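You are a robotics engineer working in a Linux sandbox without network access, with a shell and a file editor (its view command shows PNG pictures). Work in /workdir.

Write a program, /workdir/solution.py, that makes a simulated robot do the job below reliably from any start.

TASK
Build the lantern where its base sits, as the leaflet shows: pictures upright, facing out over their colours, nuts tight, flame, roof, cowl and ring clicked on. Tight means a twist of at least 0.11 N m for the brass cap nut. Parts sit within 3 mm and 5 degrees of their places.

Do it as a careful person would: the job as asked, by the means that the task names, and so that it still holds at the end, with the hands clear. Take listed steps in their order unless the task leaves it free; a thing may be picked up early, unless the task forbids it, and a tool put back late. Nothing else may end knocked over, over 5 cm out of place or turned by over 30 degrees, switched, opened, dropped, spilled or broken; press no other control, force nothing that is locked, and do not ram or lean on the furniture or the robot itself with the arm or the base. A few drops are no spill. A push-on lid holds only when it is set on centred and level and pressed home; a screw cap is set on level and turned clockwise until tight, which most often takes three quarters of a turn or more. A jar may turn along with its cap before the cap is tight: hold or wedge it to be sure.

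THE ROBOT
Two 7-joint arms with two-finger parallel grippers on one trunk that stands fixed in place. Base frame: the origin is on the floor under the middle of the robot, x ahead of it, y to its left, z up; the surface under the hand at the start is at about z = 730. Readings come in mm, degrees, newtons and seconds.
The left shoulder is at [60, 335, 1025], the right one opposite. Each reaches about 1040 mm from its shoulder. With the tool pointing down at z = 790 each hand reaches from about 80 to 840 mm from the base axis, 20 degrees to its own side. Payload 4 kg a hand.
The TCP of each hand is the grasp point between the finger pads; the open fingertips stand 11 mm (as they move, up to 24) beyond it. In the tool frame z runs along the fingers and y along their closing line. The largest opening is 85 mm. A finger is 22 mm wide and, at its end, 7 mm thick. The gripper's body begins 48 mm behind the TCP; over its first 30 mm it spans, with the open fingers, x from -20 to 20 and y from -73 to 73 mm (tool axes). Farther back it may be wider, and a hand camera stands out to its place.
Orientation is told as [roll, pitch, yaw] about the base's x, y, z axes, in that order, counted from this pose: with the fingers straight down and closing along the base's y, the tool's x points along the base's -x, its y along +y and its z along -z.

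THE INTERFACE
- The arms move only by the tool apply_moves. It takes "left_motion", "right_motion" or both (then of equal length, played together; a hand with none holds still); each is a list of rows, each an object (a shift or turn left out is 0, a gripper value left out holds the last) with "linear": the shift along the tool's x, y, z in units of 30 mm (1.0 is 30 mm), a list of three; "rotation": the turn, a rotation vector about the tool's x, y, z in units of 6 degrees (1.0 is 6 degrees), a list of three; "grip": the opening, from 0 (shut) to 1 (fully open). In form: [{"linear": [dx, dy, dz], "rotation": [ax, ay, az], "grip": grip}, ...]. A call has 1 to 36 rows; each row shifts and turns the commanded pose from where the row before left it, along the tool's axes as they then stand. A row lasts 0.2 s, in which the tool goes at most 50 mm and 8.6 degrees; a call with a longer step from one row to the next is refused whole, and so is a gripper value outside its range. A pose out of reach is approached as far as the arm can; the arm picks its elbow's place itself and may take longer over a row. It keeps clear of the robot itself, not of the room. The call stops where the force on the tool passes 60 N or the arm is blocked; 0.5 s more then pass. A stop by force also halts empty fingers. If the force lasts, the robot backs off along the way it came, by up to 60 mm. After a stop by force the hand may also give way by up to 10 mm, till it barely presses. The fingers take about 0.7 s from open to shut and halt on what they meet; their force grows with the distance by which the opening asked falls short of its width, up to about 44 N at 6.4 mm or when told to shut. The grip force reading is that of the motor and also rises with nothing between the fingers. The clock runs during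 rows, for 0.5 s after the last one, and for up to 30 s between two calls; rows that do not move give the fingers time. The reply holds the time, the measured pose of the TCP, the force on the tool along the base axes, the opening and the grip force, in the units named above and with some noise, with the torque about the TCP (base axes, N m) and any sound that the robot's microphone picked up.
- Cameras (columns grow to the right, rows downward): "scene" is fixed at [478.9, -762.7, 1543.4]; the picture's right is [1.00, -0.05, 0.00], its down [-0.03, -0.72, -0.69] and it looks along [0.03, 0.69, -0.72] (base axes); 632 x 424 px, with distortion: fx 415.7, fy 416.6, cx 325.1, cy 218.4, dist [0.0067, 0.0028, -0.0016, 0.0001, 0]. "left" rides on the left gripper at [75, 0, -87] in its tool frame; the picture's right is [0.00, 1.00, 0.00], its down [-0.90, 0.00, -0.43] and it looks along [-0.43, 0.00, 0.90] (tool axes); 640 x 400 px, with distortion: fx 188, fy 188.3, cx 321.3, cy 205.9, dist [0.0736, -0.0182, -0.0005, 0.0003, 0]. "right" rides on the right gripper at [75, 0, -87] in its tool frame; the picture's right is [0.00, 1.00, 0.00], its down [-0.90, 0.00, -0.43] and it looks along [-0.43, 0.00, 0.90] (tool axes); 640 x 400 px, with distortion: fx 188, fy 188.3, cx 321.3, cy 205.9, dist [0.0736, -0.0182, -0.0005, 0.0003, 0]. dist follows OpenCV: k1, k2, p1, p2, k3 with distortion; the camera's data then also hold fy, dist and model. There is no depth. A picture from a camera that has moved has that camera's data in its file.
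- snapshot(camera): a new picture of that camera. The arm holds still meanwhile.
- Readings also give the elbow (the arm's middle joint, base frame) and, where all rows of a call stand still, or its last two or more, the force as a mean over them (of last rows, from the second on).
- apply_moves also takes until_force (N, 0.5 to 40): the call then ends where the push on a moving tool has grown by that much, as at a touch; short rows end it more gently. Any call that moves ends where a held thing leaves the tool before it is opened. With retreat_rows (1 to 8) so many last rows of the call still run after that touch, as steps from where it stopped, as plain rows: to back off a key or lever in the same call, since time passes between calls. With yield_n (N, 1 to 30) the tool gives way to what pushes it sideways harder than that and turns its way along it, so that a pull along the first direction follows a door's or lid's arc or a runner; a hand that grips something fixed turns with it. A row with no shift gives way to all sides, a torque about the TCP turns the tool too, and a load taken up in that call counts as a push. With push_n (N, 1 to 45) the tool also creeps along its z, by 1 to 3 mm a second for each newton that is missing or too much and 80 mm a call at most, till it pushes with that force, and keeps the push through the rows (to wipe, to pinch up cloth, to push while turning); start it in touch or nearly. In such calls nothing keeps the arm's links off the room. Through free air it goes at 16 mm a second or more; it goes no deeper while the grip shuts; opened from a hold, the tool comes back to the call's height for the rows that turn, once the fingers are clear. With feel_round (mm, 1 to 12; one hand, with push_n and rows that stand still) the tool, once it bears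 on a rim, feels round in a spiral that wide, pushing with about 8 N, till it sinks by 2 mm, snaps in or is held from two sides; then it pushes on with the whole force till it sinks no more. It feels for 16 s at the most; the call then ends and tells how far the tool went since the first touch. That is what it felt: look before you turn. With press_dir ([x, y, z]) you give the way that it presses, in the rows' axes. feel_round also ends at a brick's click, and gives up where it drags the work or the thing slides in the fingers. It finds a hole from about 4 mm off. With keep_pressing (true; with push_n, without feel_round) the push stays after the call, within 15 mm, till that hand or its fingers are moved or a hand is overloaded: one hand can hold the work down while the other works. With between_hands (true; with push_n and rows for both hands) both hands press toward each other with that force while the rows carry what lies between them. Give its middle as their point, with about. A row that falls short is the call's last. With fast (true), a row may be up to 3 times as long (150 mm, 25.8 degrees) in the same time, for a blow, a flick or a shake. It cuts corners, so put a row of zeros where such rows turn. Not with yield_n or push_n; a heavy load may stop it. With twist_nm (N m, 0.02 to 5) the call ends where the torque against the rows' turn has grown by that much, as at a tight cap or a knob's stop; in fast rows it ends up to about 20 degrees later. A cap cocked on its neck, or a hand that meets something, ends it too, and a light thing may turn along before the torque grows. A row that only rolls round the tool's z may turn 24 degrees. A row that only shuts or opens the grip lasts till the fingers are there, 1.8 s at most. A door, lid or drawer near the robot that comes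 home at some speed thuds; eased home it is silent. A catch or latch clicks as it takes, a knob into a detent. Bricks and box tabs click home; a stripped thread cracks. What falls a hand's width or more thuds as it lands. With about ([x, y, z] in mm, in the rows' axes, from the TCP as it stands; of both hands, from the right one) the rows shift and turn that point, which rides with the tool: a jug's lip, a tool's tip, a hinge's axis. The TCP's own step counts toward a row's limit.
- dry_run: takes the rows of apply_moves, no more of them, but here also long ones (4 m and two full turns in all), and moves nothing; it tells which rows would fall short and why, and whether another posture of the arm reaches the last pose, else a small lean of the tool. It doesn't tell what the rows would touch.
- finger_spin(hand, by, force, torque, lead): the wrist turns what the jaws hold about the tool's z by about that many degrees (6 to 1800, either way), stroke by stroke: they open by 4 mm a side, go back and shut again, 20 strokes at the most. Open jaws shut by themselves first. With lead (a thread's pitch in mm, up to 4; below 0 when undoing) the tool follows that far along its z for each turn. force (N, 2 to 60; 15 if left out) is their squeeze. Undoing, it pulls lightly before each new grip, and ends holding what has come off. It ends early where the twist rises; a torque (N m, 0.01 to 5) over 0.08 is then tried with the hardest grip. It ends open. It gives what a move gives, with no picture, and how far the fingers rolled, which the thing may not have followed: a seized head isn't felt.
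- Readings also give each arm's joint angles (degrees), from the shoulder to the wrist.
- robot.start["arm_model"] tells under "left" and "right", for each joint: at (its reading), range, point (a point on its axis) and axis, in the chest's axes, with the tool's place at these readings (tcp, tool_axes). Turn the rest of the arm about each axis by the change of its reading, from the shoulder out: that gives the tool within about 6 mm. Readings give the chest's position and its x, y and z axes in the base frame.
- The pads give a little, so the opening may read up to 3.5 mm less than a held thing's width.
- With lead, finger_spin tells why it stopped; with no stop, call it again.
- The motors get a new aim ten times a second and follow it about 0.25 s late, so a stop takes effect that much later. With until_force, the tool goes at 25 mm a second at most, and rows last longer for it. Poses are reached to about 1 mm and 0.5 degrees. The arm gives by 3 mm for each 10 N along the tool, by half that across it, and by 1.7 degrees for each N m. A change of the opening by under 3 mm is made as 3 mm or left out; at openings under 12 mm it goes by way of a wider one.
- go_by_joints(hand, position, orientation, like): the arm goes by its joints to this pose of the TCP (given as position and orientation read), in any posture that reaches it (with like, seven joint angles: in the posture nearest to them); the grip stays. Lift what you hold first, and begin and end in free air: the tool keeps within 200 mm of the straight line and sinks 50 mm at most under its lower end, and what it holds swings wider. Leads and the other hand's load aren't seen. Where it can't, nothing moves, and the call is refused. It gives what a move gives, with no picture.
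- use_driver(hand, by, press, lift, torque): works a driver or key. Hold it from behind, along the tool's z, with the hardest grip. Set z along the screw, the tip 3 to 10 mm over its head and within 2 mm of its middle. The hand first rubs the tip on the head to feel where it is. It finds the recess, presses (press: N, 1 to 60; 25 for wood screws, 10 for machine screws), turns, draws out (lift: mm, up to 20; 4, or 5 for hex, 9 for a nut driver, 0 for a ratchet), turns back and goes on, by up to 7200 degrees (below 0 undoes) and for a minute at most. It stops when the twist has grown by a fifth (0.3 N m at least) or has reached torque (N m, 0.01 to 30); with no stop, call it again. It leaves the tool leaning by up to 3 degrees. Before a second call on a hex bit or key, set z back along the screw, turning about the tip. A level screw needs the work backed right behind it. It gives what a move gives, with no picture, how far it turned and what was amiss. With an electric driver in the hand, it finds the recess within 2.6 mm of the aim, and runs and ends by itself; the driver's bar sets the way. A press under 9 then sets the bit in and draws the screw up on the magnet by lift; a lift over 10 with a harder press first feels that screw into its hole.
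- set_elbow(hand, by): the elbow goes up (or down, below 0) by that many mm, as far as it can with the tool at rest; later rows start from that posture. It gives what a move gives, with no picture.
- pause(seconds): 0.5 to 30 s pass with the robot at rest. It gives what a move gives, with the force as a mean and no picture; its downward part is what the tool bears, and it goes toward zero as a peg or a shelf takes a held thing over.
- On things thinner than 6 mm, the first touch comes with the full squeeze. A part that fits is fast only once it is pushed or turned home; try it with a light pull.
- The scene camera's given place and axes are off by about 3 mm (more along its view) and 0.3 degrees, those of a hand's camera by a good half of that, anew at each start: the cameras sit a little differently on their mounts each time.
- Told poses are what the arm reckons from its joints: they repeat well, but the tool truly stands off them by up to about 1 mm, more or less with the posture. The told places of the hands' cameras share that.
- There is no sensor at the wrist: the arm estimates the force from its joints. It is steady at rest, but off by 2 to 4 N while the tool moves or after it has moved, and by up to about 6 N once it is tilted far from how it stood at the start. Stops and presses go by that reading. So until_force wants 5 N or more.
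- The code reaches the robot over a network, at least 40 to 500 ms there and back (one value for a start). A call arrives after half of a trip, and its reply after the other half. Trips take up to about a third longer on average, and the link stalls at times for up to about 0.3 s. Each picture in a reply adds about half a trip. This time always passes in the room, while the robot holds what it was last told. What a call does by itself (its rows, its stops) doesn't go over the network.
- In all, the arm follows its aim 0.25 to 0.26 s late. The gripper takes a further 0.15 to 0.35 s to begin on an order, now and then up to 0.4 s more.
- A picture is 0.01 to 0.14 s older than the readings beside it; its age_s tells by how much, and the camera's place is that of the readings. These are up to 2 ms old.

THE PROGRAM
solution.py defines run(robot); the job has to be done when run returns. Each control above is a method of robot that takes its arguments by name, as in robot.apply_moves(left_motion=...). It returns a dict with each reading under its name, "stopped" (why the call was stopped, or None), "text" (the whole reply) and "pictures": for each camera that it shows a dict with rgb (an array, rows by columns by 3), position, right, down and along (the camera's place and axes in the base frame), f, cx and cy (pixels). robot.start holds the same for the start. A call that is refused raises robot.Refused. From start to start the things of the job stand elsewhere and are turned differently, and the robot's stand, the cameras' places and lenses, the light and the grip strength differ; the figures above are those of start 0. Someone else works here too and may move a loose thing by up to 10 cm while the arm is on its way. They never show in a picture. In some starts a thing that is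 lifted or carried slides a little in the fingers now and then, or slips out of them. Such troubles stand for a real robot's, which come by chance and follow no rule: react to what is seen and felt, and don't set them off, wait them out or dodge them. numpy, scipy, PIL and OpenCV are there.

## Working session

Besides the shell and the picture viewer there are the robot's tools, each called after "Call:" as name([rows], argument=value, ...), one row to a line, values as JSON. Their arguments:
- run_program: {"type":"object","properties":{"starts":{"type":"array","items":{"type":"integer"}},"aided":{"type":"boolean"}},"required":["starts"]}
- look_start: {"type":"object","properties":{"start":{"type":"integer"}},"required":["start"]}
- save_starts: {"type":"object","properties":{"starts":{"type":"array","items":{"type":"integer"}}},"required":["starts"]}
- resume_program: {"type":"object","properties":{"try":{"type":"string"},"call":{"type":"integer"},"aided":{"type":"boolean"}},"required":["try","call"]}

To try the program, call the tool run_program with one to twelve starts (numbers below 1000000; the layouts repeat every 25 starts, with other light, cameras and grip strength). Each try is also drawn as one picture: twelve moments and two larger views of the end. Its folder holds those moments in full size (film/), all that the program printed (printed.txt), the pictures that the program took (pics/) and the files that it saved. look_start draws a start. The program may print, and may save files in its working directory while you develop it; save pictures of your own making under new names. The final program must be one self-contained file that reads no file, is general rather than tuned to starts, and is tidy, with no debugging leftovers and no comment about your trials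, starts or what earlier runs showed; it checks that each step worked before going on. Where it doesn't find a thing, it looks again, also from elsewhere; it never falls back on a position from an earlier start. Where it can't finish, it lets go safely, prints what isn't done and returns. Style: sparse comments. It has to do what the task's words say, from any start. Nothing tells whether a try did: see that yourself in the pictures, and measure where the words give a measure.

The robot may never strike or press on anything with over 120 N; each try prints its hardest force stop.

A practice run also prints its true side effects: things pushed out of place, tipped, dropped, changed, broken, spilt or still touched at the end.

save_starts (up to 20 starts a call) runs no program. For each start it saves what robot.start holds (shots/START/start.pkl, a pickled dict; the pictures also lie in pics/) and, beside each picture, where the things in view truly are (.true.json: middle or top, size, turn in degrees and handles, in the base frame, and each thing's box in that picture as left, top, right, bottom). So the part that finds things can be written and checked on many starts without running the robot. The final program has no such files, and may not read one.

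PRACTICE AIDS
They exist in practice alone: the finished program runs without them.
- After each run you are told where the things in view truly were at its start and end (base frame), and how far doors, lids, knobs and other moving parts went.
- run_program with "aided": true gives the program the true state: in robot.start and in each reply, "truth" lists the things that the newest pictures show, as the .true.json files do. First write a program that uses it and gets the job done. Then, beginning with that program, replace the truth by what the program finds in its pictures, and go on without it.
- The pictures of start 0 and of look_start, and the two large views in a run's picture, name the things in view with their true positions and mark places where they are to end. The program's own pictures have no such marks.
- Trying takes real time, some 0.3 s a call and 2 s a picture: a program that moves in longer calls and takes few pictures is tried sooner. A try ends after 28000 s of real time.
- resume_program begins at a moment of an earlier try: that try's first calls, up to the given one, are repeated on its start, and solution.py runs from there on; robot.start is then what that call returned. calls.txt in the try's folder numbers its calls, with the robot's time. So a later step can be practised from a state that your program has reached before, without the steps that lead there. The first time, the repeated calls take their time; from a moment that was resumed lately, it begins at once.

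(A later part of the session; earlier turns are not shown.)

```bash
cd /workdir && ls -la . src tools dev runs | head -120 && wc -l src/*.py && cat src/a_geometry.py src/b_hand.py src/c_parts.py
```

```text
.:
total 132
drwxr-xr-x 11 agent agent  4096 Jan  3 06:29 .
drwxr-xr-x 22 root  root   4096 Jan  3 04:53 ..
drwxr-xr-x  2 agent agent  4096 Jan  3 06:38 __pycache__
drwxr-xr-x  2 agent agent  4096 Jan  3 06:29 dev
drwxr-xr-x  2 agent agent  4096 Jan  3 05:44 exp
drwxr-xr-x  2 agent agent  4096 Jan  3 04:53 pics
drwxr-xr-x 27 agent agent  4096 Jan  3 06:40 runs
drwxr-xr-x 27 agent agent  4096 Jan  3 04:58 shots
-rw-r--r--  1 agent agent 83069 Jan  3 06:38 solution.py
drwxr-xr-x  2 agent agent  4096 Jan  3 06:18 src
drwxr-xr-x  3 agent agent  4096 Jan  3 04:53 start0
drwxr-xr-x  2 agent agent  4096 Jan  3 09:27 tools

dev:
total 16
drwxr-xr-x  2 agent agent 4096 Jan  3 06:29 .
drwxr-xr-x 11 agent agent 4096 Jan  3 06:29 ..
-rw-r--r--  1 agent agent 6446 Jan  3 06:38 log.py

runs:
total 108
drwxr-xr-x 27 agent agent 4096 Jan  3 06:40 .
drwxr-xr-x 11 agent agent 4096 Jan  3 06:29 ..
drwxr-xr-x  3 agent agent 4096 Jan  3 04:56 002_start1
drwxr-xr-x  4 agent agent 4096 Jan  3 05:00 004_start0
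drwxr-xr-x  4 agent agent 4096 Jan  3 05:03 005_start0
drwxr-xr-x  4 agent agent 4096 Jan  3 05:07 006_start0
drwxr-xr-x  4 agent agent 4096 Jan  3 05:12 007_start0
drwxr-xr-x  4 agent agent 4096 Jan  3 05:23 008_start0
drwxr-xr-x  4 agent agent 4096 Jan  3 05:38 009_start0
drwxr-xr-x  4 agent agent 4096 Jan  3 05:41 010_start1
drwxr-xr-x  4 agent agent 4096 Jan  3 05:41 010_start10
drwxr-xr-x  4 agent agent 4096 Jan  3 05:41 010_start12
drwxr-xr-x  4 agent agent 4096 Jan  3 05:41 010_start19
drwxr-xr-x  4 agent agent 4096 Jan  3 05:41 010_start2
drwxr-xr-x  4 agent agent 4096 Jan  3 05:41 010_start22
drwxr-xr-x  4 agent agent 4096 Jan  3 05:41 010_start23
drwxr-xr-x  4 agent agent 4096 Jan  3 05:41 010_start4
drwxr-xr-x  4 agent agent 4096 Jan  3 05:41 010_start5
drwxr-xr-x  4 agent agent 4096 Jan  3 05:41 010_start6
drwxr-xr-x  4 agent agent 4096 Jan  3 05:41 010_start8
drwxr-xr-x  4 agent agent 4096 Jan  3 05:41 010_start9
drwxr-xr-x  4 agent agent 4096 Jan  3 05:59 011_start0
drwxr-xr-x  5 agent agent 4096 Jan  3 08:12 013_start0
drwxr-xr-x  5 agent agent 4096 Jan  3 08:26 013_start11
drwxr-xr-x  5 agent agent 4096 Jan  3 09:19 013_start2
drwxr-xr-x  5 agent agent 4096 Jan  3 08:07 013_start23
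drwxr-xr-x  5 agent agent 4096 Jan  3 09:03 013_start8

src:
total 100
drwxr-xr-x  2 agent agent  4096 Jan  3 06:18 .
drwxr-xr-x 11 agent agent  4096 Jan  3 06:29 ..
-rw-r--r--  1 agent agent  9871 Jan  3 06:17 a_geometry.py
-rw-r--r--  1 agent agent  2231 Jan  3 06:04 b_hand.py
-rw-r--r--  1 agent agent  7586 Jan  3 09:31 c_parts.py
-rw-r--r--  1 agent agent  9037 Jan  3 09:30 d_view.py
-rw-r--r--  1 agent agent 13821 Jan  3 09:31 e_find.py
-rw-r--r--  1 agent agent  7868 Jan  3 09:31 f_arm.py
-rw-r--r--  1 agent agent 10978 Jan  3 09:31 g_plan.py
-rw-r--r--  1 agent agent 19271 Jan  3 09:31 h_build.py

tools:
total 136
drwxr-xr-x  2 agent agent 4096 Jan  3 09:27 .
drwxr-xr-x 11 agent agent 4096 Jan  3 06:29 ..
-rw-r--r--  1 agent agent 1903 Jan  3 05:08 cal0.py
-rw-r--r--  1 agent agent 2561 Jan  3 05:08 cal1.py
-rw-r--r--  1 agent agent  293 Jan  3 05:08 cal_start0.pkl
-rw-r--r--  1 agent agent 2086 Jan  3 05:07 cam.py
-rw-r--r--  1 agent agent 1041 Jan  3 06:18 det.py
-rw-r--r--  1 agent agent 4712 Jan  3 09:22 dev.py
-rw-r--r--  1 agent agent  468 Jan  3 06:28 ed.py
-rw-r--r--  1 agent agent 4345 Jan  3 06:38 fake.py
-rw-r--r--  1 agent agent 3322 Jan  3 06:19 found1.pkl
-rw-r--r--  1 agent agent 3322 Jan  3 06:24 found10.pkl
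-rw-r--r--  1 agent agent 3163 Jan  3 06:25 found12.pkl
-rw-r--r--  1 agent agent 3322 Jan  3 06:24 found19.pkl
-rw-r--r--  1 agent agent 3163 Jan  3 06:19 found2.pkl
-rw-r--r--  1 agent agent 3004 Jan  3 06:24 found22.pkl
-rw-r--r--  1 agent agent 3322 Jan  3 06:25 found23.pkl
-rw-r--r--  1 agent agent 3004 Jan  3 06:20 found4.pkl
-rw-r--r--  1 agent agent 3163 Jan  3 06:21 found5.pkl
-rw-r--r--  1 agent agent 3163 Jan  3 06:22 found6.pkl
-rw-r--r--  1 agent agent 3322 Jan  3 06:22 found8.pkl
-rw-r--r--  1 agent agent 3322 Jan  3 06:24 found9.pkl
-rw-r--r--  1 agent agent  307 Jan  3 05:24 lg.sh
-rw-r--r--  1 agent agent 1348 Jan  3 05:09 meas.py
-rwxr-xr-x  1 agent agent  123 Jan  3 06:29 mk.sh
-rw-r--r--  1 agent agent  737 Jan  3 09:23 moved.py
-rw-r--r--  1 agent agent  965 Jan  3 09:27 sights.py
-rw-r--r--  1 agent agent  671 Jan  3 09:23 slides.py
-rw-r--r--  1 agent agent 1743 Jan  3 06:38 smoke.py
-rw-r--r--  1 agent agent  773 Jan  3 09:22 sv.py
-rw-r--r--  1 agent agent  581 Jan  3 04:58 truth.py
-rwxr-xr-x  1 agent agent  399 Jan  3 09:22 w.sh
  259 src/a_geometry.py
   50 src/b_hand.py
  133 src/c_parts.py
  189 src/d_view.py
  244 src/e_find.py
  188 src/f_arm.py
  203 src/g_plan.py
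  413 src/h_build.py
 1679 total
"""Builds the printed lantern with two arms and their hand cameras. Units: mm, degrees, N."""
import functools
import itertools

import cv2
import numpy as np
from scipy import ndimage
from scipy.spatial import cKDTree
from scipy.spatial.transform import Rotation

X, Y, Z = np.eye(3)
norm = np.linalg.norm


# ---------------------------------------------------------------- poses

def turn(vector):
    """Pose of a rotation given as a rotation vector in degrees."""
    pose = np.eye(4)
    pose[:3, :3] = cv2.Rodrigues(np.radians(np.asarray(vector, float)))[0]
    return pose


def shift(*vector):
    pose = np.eye(4)
    pose[:3, 3] = np.ravel(vector)
    return pose


def inverse(pose):
    result = np.eye(4)
    result[:3, :3] = pose[:3, :3].T
    result[:3, 3] = -pose[:3, 3] @ pose[:3, :3]
    return result


def carry(pose, points):
    return np.asarray(points, float) @ pose[:3, :3].T + pose[:3, 3]


def local(pose, points):
    return (np.asarray(points, float) - pose[:3, 3]) @ pose[:3, :3]


def rotation_vector(pose):
    return np.degrees(Rotation.from_matrix(pose[:3, :3]).as_rotvec())


def nudge(step):
    return shift(step[:3]) @ turn(step[3:])


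def apart(a, b):
    """Distance and angle between two poses."""
    cosine = (np.sum(a[:3, :3] * b[:3, :3]) - 1) / 2
    return norm(a[:3, 3] - b[:3, 3]), np.degrees(np.arccos(np.clip(cosine, -1, 1)))


def unit(vector):
    return vector / np.maximum(norm(vector, axis=-1, keepdims=True), 1e-9)


def angle(a, b):
    return np.degrees(np.arccos(np.clip(unit(a) @ unit(b), -1, 1)))


def swing(a, b):
    """Rotation vector of the shortest turn from direction a to direction b."""
    axis = np.cross(a, b)
    if norm(axis) < 1e-9:
        axis = np.cross(a, X if abs(unit(a)[0]) < 0.9 else Y)
    return unit(axis) * angle(a, b)


def bearing(vector):
    return np.degrees(np.arctan2(vector[1], vector[0]))


def towards(degrees):
    return np.array([np.cos(np.radians(degrees)), np.sin(np.radians(degrees)), 0.0])


def spaced(a, b, step):
    """Middles of equal pieces, about `step` long, of the stretch from a to b."""
    a, b = np.asarray(a, float), np.asarray(b, float)
    count = max(1, int(round(norm(b - a) / step)))
    return a + np.multiply.outer((np.arange(count) + 0.5) / count, b - a)


# ---------------------------------------------------------------- shapes

def join(pieces):
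    pieces = [(np.zeros((0, 3)), np.zeros((0, 3)))] + list(pieces)
    return np.vstack([p for p, _ in pieces]), np.vstack([t for _, t in pieces])


def line(a, b, step=2.5):
    """Points and tangents along a straight edge."""
    points = spaced(a, b, step)
    return points, np.tile(unit(np.subtract(b, a)), (len(points), 1))


def circle(radius, centre, step=2.5):
    arcs = np.linspace(0, 2 * np.pi, 4 * max(3, int(np.pi * radius / step / 2)), endpoint=False)
    cos, sin = np.cos(arcs), np.sin(arcs)
    return radius * np.c_[cos, sin, 0 * cos] + centre, np.c_[-sin, cos, 0 * cos]


class Box:
    def __init__(self, low, high, pose=np.eye(4)):
        self.half = np.abs(np.subtract(high, low)) / 2
        self.pose = pose @ shift(np.add(low, high) / 2)
        self.hulls = [carry(self.pose, list(itertools.product(*zip(-self.half, self.half))))]

    def distance(self, points):
        beyond = np.abs(local(self.pose, points)) - self.half
        return norm(np.maximum(beyond, 0), axis=-1) + np.minimum(beyond.max(-1), 0)

    def contour(self, eye):
        edges = []
        for axis, a, b in itertools.product(range(3), (-1, 1), (-1, 1)):
            ends = [carry(self.pose, np.roll([end, a, b], axis) * self.half) for end in (-1, 1)]
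            edges.append(line(*ends, 4))
        return join(edges)

    def surface(self, step):
        ticks = [np.linspace(-h, h, int(np.ceil(2 * h / step)) + 1) for h in self.half]
        grid = np.stack(np.meshgrid(*ticks), -1).reshape(-1, 3)
        return carry(self.pose, grid[(np.abs(grid) > self.half - 1e-6).any(1)])


class Lathe:
    """Solid of revolution about z with a closed, counter-clockwise (radius, height) profile."""

    def __init__(self, profile, pose=np.eye(4), smooth=()):
        self.corners, self.pose, self.smooth = np.array(profile, float), pose, smooth
        self.sides = [(a, b) for a, b in zip(self.corners, np.roll(self.corners, -1, 0)) if a[0] + b[0] > 0]
        self.hulls = [carry(pose, join(circle(r, z * Z, 6) for r, z in side)[0])
                      for side in self.sides if side[1][1] > side[0][1]]

    def distance(self, points):
        points = local(self.pose, points)
        r, z = np.hypot(points[..., 0], points[..., 1]), points[..., 2]
        nearest, inside = np.full(r.shape, np.inf), np.zeros(r.shape, bool)
        for a, b in self.sides:
            (dr, dz), pr, pz = b - a, r - a[0], z - a[1]
            along = np.clip((pr * dr + pz * dz) / (dr * dr + dz * dz), 0, 1)
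            nearest = np.minimum(nearest, np.hypot(pr - along * dr, pz - along * dz))
            if dz:
                inside ^= ((a[1] > z) != (b[1] > z)) & (pr < pz * dr / dz)
        return np.where(inside, -nearest, nearest)

    def contour(self, eye):
        eye = local(self.pose, eye)
        reach, facing = max(np.hypot(*eye[:2]), 1e-6), bearing(eye)
        slopes = np.roll(self.corners, -1, 0) - self.corners
        edges = []
        for i, (r, z) in enumerate(self.corners):
            if r:
                points, tangents = circle(r, z * Z, 2)
                out = points[:, :2] @ eye[:2] / r - r
                before, after = (dz * out > dr * (eye[2] - z) for dr, dz in slopes[[i - 1, i]])
                shows = before ^ after if i in self.smooth else before | after
                edges.append((points[shows], tangents[shows]))
        for a, b in self.sides:
            dr, dz = b - a
            grazing = (a[0] + dr / dz * (eye[2] - a[1])) / reach if dz else np.inf
            if abs(grazing) < 1:
                for sign in (-1, 1):
                    out = towards(facing + sign * np.degrees(np.arccos(grazing)))
                    edges.append(line(a[0] * out + a[1] * Z, b[0] * out + b[1] * Z, 1.8))
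        points, tangents = join(edges)
        return carry(self.pose, points), tangents @ self.pose[:3, :3].T

    def surface(self, step):
        rings = [c for a, b in self.sides for c in np.linspace(a, b, int(norm(b - a) / step) + 1, endpoint=False)]
        return carry(self.pose, join(circle(r, z * Z, step) for r, z in rings + [self.corners[-1]])[0])


class Plate(Box):
    """Box with a round hole along z."""

    def __init__(self, low, high, hole):
        super().__init__(low, high)
        self.hole = hole

    def distance(self, points):
        return np.maximum(super().distance(points), self.hole - norm(local(self.pose, points)[..., :2], axis=-1))

    def rims(self, step):
        return [circle(self.hole, self.pose[:3, 3] + side * self.half[2] * Z, step) for side in (-1, 1)]

    def contour(self, eye):
        return join([super().contour(eye)] + self.rims(4))

    def surface(self, step):
        points = super().surface(step)
        return np.vstack([points[self.distance(points) < 0.01], join(self.rims(step))[0]])


class Hoop:
    """Round wire bent to a circle about z."""

    def __init__(self, radius, wire, pose):
        self.radius, self.wire, self.pose = radius, wire, pose
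        cuts = [carry(pose, [(radius + wire * r) * towards(a) + wire * z * Z for r, z, _ in circle(1, 0 * Z)[0][::2]])
                for a in range(0, 361, 15)]
        self.hulls = [np.vstack(pair) for pair in zip(cuts, cuts[1:])]

    def distance(self, points):
        points = local(self.pose, points)
        return np.hypot(np.hypot(points[..., 0], points[..., 1]) - self.radius, points[..., 2]) - self.wire

    def contour(self, eye):
        core, tangents = circle(self.radius, 0 * Z)
        core, tangents = carry(self.pose, core), tangents @ self.pose[:3, :3].T
        out = self.wire * unit(np.cross(tangents, core - eye))
        return join([(core + out, tangents), (core - out, tangents)])

    def surface(self, step):
        return np.vstack([hull[:len(hull) // 2] for hull in self.hulls])


class Shape:
    """Union of solids, with further edges that show on their faces."""

    def __init__(self, *solids, marks=()):
        self.solids, self.marks = solids, join(marks)
        self.hulls = [hull for solid in solids for hull in solid.hulls]
        self.corners = np.vstack(self.hulls)
        self.centre = (self.corners.min(0) + self.corners.max(0)) / 2
        self.radius = norm(self.corners - self.centre, axis=1).max()

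    def distance(self, points):
        return np.min([solid.distance(points) for solid in self.solids], 0)

    def contour(self, eye):
        return join([solid.contour(eye) for solid in self.solids] + [self.marks])

    def points(self):
        return np.vstack([solid.surface(5 if self.radius < 150 else 14) for solid in self.solids])

    def hides(self, eye, points, margin):
        """Which sight lines from the points to the eye come nearer to the shape than `margin`."""
        span, ways = norm(eye - points, axis=1), unit(eye - points)
        closest = np.sum((self.centre - points) * ways, 1)
        miss = norm(points + closest[:, None] * ways - self.centre, axis=1)
        chord = np.sqrt(np.maximum((self.radius + 3) ** 2 - miss ** 2, 0))
        gone, end = np.maximum(closest - chord, 1.0), np.minimum(closest + chord, span)
        hidden = np.zeros(len(points), bool)
        for _ in range(60):
            live = np.flatnonzero(~hidden & (gone < end))
            if not len(live):
                break
            room = self.distance(points[live] + gone[live, None] * ways[live]) - margin
            hidden[live] = room < 0
            gone[live] += np.maximum(room, 0.6 + 0.03 * gone[live])
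        return hidden


# ---------------------------------------------------------------- the hand

FULL_GAP = 85.0
CAMERA_AT = np.array([75.0, 0.0, -87.0])
DOWN = np.diag([-1.0, 1.0, -1.0, 1.0])
PAD_EDGES = join(line(np.multiply(a, (1, side, 1)), np.multiply(b, (1, side, 1)), step) for side in (-1, 1)
                 for a, b, step in [((-11, 42.6, -20), (-11, 42.6, 5), 3), ((-8, 42.6, 11), (7, 42.6, 11), 3),
                                    ((8.5, 44.5, 10), (8.5, 48, 10), 0.5)])


def fingertip(gap):
    """How far the fingertips stand beyond the TCP at this opening."""
    return np.sqrt(57.15 ** 2 - (gap / 2 - 4.9) ** 2) - 33.0


def link(a, b, half_width, half_thickness):
    dy, dz = np.subtract(b, a)
    pose = shift(0, *a) @ turn(X * np.degrees(np.arctan2(-dy, dz)))
    return Box((-half_width, -half_thickness, -4), (half_width, half_thickness, np.hypot(dy, dz) + 4.5), pose)


@functools.lru_cache(None)
def finger_shape(gap):
    tip, half = fingertip(gap), gap / 2
    closing = np.radians(41.1) - np.arcsin((half - 4.9) / 57.15)
    knee = np.array([30.6 + 31.7 * np.cos(closing - 0.12), -83.5 + 31.7 * np.sin(closing - 0.12)])
    solids = [Box((-16, -20, -70), (16, 20, -48)), Box((-21, -40, -100), (21, 40, -58))]
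    for s in (-1, 1):
        solids += [Box((-11, s * half, tip - 38), (11, s * (half + 7.5), tip)),
                   Box((-7.5, s * (half + 2), tip - 45), (7.5, s * (half + 13.5), tip - 8)),
                   link((s * (half + 8), tip - 45), (s * (half + 25), tip - 51), 13.5, 6.5),
                   link((s * 13, -77), (s * (half + 7.8), tip - 45), 19.5, 6.5),
                   link(knee * (s, 1), (s * (half + 25), tip - 51), 13.5, 6.5),
                   link((s * 30.6, -83.5), knee * (s, 1), 13.5, 7)]
    return Shape(*solids)


WRIST_BOXES = (Box((-41, -41, -160), (41, 41, -98)),
               Box((-46, -46, -350), (46, 46, -160)),
               Box((-60, -18, -125), (-36, 18, -84)),
               Box((40, -47, -192), (86, 47, -133)),
               Box((35, -12, -122), (70, 12, -100)),
               Box((-18, -18, -30), (18, 18, 1), shift(CAMERA_AT) @ turn(-25.5 * Y)))


@functools.lru_cache(None)
def hand_shape(gap):
    return Shape(*finger_shape(gap).solids, *WRIST_BOXES)


# ---------------------------------------------------------------- the kit
# Places are told from the middle of the base's top, with x towards the blue mark.

QUARTERS = [turn(90 * k * Z) for k in range(4)]
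TABLE, BOARD = -29.0, -20.0
BOARD_LOW, BOARD_HIGH = np.array([-200.0, -370.0]), np.array([140.0, 370.0])
ROD, ROD_TOP, THREAD, PITCH = 55.0, 136.5, 5.3, 0.8
CORNERS = [(ROD, -ROD), (ROD, ROD), (-ROD, -ROD), (-ROD, ROD)]


def fourfold(edges):
    points, tangents = join(edges)
    return [(carry(quarter, points), carry(quarter, tangents)) for quarter in QUARTERS]


def outline(corners, step):
    return [line(a, b, step) for a, b in zip(corners, corners[1:])]


def cylinder(radius, low, high, x=0, y=0):
    return Lathe([(0, low), (radius, low), (radius, high), (0, high)], shift(x, y, 0))


class Pinch:
    """Where the fingers find a part `width` wide: along the `span` of each stance's z, every `spin` degrees."""

    def __init__(self, width, span, spin=15, stances=(np.eye(4),), clearance=1.4):
        self.width, self.span, self.stances, self.clearance = width, span, stances, clearance
        self.spins = [turn(degrees * Z) for degrees in range(0, 360, spin)]


class Kind(Shape):
    """A sort of part with its foot at z = 0. It looks the same `folds` times about z and can rest at the `tilts`."""

    def __init__(self, *solids, colour, pinch, tilts, folds=24, pinch_lying=None, plain=(), marks=()):
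        super().__init__(*solids, *plain, marks=marks)
        self.colour, self.coloured, self.tilts, self.folds = colour, Shape(*solids), tilts, folds
        self.pinch, self.pinch_lying, self.foot = pinch, pinch_lying or pinch, self.hulls[0][:, 1].max()
        self.repeats = [turn(360 / folds * k * Z) for k in range(folds)]


CUP = Kind(Lathe([(0, 0), (24, 0), (24, 23), (19.5, 23), (19.5, 4), (0, 4)]),
           colour='brass', pinch=Pinch(48, (0, 23)), tilts=(0, 90, 180))
BODY = Kind(Lathe([(0, 0), (19, 0), (19, 40), (13.3, 40), (13.3, 4), (0, 4)]),
            colour='cream', pinch=Pinch(38, (0, 40)), tilts=(0, 90, 180))
BATTERY = Kind(cylinder(13, 0, 34.5), plain=[cylinder(13, 34.5, 48.5), cylinder(4, 48, 50)],
               colour='blue', pinch=Pinch(26, (0, 48.5)), tilts=(0, 90))
FLAME = Kind(Lathe([(13.3, 0), (19, 0), (19, 23), (0, 23), (0, 17), (13.3, 17)]),
             plain=[Lathe([(0, 22), (3.2, 22), (3.2, 26), (5.7, 32), (0.6, 47), (0, 47)], smooth=(2, 3, 4))],
             colour='cream', pinch=Pinch(38, (0, 23)), tilts=(0, 90, 128))
POST = Kind(Box((-10, -10, 0), (10, 10, 126)),
            marks=[circle(3.1, 126 * Z)] + fourfold(
                outline([(10, 2.3, 126), (6, 2.3, 126), (6, -2.3, 126), (10, -2.3, 126)], 2)
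                + [line((10, y, 0), (10, y, 126), 6) for y in (-2.3, 2.3)]),
            colour='wood', pinch=Pinch(20, (100, 126), 90), tilts=(0, 90), folds=4)
PANEL = Kind(Box((-48, -1.5, 0), (48, 1.5, 116)), colour='cream', tilts=(0,), folds=1,
             pinch=Pinch(3, (86, 116), 180, [shift(x * X) for x in (0, -10, 10, -20, 20)]))
FRAME = Kind(Plate((-68, -68, 0), (68, 68, 8), 42), marks=fourfold([circle(3.5, (ROD, ROD, 8))]),
             colour='teal', pinch=Pinch(27, (0, 8), 90, [shift(y * Y) for y in (-54.5, 54.5)]), tilts=(0,), folds=4)
NUT = Kind(Lathe([(2.7, 0), (10.4, 0), (10.4, 13.2), (8.7, 17.3), (5.2, 19.1), (0, 19.7), (0, 11), (2.7, 11)],
                 smooth=(3, 4)),
           colour='brass', pinch=Pinch(20.8, (0, 13)), tilts=(0, 90, 180))
ROOF = Kind(Lathe([(0, 0), (41.5, 0), (41.5, 7.5), (52, 7.5), (52, 10), (19, 39.5), (19, 61), (12, 61), (12, 68.5),
                   (0, 68.5)]),
            colour='copper', pinch=Pinch(38, (40, 61)), tilts=(0, 123))
COWL = Kind(Lathe([(12.3, 0), (25, 0), (25, 10), (19.4, 15.5), (9, 19.5), (0, 20), (0, 8), (12.3, 8)], smooth=(3, 4)),
            plain=[cylinder(3.2, 19, 28)], colour='teal', pinch=Pinch(50, (0, 10)), tilts=(0, 141))
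RING = Kind(Lathe([(3.4, 0), (8.9, 0), (8.9, 15), (0, 15), (0, 9), (3.4, 9)]),
            Hoop(17.8, 2.1, shift(34 * Z) @ turn(90 * X)), colour='brass', tilts=(0, 100), folds=2,
            pinch=Pinch(4.4, (17, 54), 180), pinch_lying=Pinch(40.4, (29, 37), 180, [turn(90 * Z)], -0.3))

BASE = Shape(Box((-74, -74, BOARD), (74, 74, -8)), Plate((-74, -74, -12), (74, 74, 0), 24.5))
BASE_BORDERS = join(fourfold([line((59.9, -28, 0.65), (59.9, 28, 0.65), 4)]
                             + [line((63, y, 0.65), (69, y, 0.65), 2) for y in (-31.55, 31.55)]))
BASE_EDGES = join(fourfold([line((74, 38 * s, 0), (74, 70 * s, 0), 4) for s in (-1, 1)]))
RODS = [Shape(cylinder(2.5, -8, ROD_TOP, x, y)) for x, y in CORNERS]
RACKS = [shift(x, y, BOARD) @ turn(90 * Z) for x in (-100, 5) for y in (190, 305)]
PEGS = [(100, y) for y in (155, 215, 275, 335)]
JIG = ([BASE, *RODS, Shape(cylinder(3, BOARD, BOARD + 9, -35, -135))]
       + [Shape(cylinder(2.6, BOARD, BOARD + 36, x, y)) for x, y in PEGS]
       + [Shape(Box((74, -30, BOARD), (83, 30, -8), quarter)) for quarter in QUARTERS]
       + [Shape(Box((x - 6, -370, BOARD), (x + 6, -200, -8))) for x in (30, 80)]
       + [Shape(*(Box((-40, 2.5 * side, 0), (40, 14 * side, 18), rack) for side in (-1, 1))) for rack in RACKS])
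MARKS = ('blue', 'magenta', 'green', 'orange')


class Thing:
    def __init__(self, shape, pose=None):
        self.shape, self.pose = shape, pose

    @property
    def centre(self):
        return carry(self.pose, self.shape.centre)

    def hides(self, eye, points, margin):
        return self.shape.hides(local(self.pose, eye), local(self.pose, points), margin)


class Part(Thing):
    """It first meets its mates `entry` above its seat, and ends with its lowest `sunk` out of the fingers' reach."""

    def __init__(self, name, kind, seat, entry, sunk=0, mates=(), clicks=False, stand=None, mark=None):
        super().__init__(kind, stand)
        self.name, self.seat, self.entry, self.sunk = name, seat, entry, sunk
        self.mates, self.clicks, self.mark = list(mates), clicks, mark
        self.certain = stand is not None
        self.placed = self.done = False
        self.origin, self.detours = None, 0


def leaflet(site):
    """The parts in the order of the leaflet's steps."""
    def at(*place):
        return site @ shift(*place)

    cup = Part('candle cup', CUP, at(0, 0, -8), 8, sunk=8)
    body = Part('candle body', BODY, at(0, 0, -4), 19, sunk=19, mates=[cup])
    battery = Part('battery', BATTERY, at(0, 0, 0), 36, sunk=36, mates=[body])
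    flame = Part('flame top', FLAME, at(0, 0, 36), 14, mates=[battery, body], clicks=True)
    posts = [Part('post', POST, at(*corner, -8), ROD_TOP + 8, stand=at(*peg, BOARD)) for corner, peg in zip(CORNERS, PEGS)]
    panels = []
    for picture, mark in ('flower', 'magenta'), ('wave', 'blue'), ('sun', 'orange'), ('leaf', 'green'):
        seat = site @ QUARTERS[MARKS.index(mark)] @ shift(ROD * X) @ turn(-90 * Z)
        beside = [post for post in posts if apart(post.seat, seat)[0] < 70]
        panels.append(Part(picture + ' panel', PANEL, seat, 118, mates=beside, mark=mark))
    frame = Part('top frame', FRAME, at(0, 0, 118), ROD_TOP - 118, sunk=-11, stand=at(55, -285, -8))
    nuts = [Part('cap nut', NUT, at(x, y, 126 + THREAD), ROD_TOP - 126 - THREAD, sunk=-4) for x, y in CORNERS]
    roof = Part('roof', ROOF, at(0, 0, 118.5), 7.5, mates=[frame], clicks=True)
    cowl = Part('cowl', COWL, at(0, 0, 179.5), 7.5, mates=[roof], clicks=True)
    ring = Part('ring', RING, at(0, 0, 199.5) @ turn(90 * Z), 8, mates=[cowl], clicks=True)
    return [cup, body, battery, flame, *posts, *panels, frame, *nuts, roof, cowl, ring]
```

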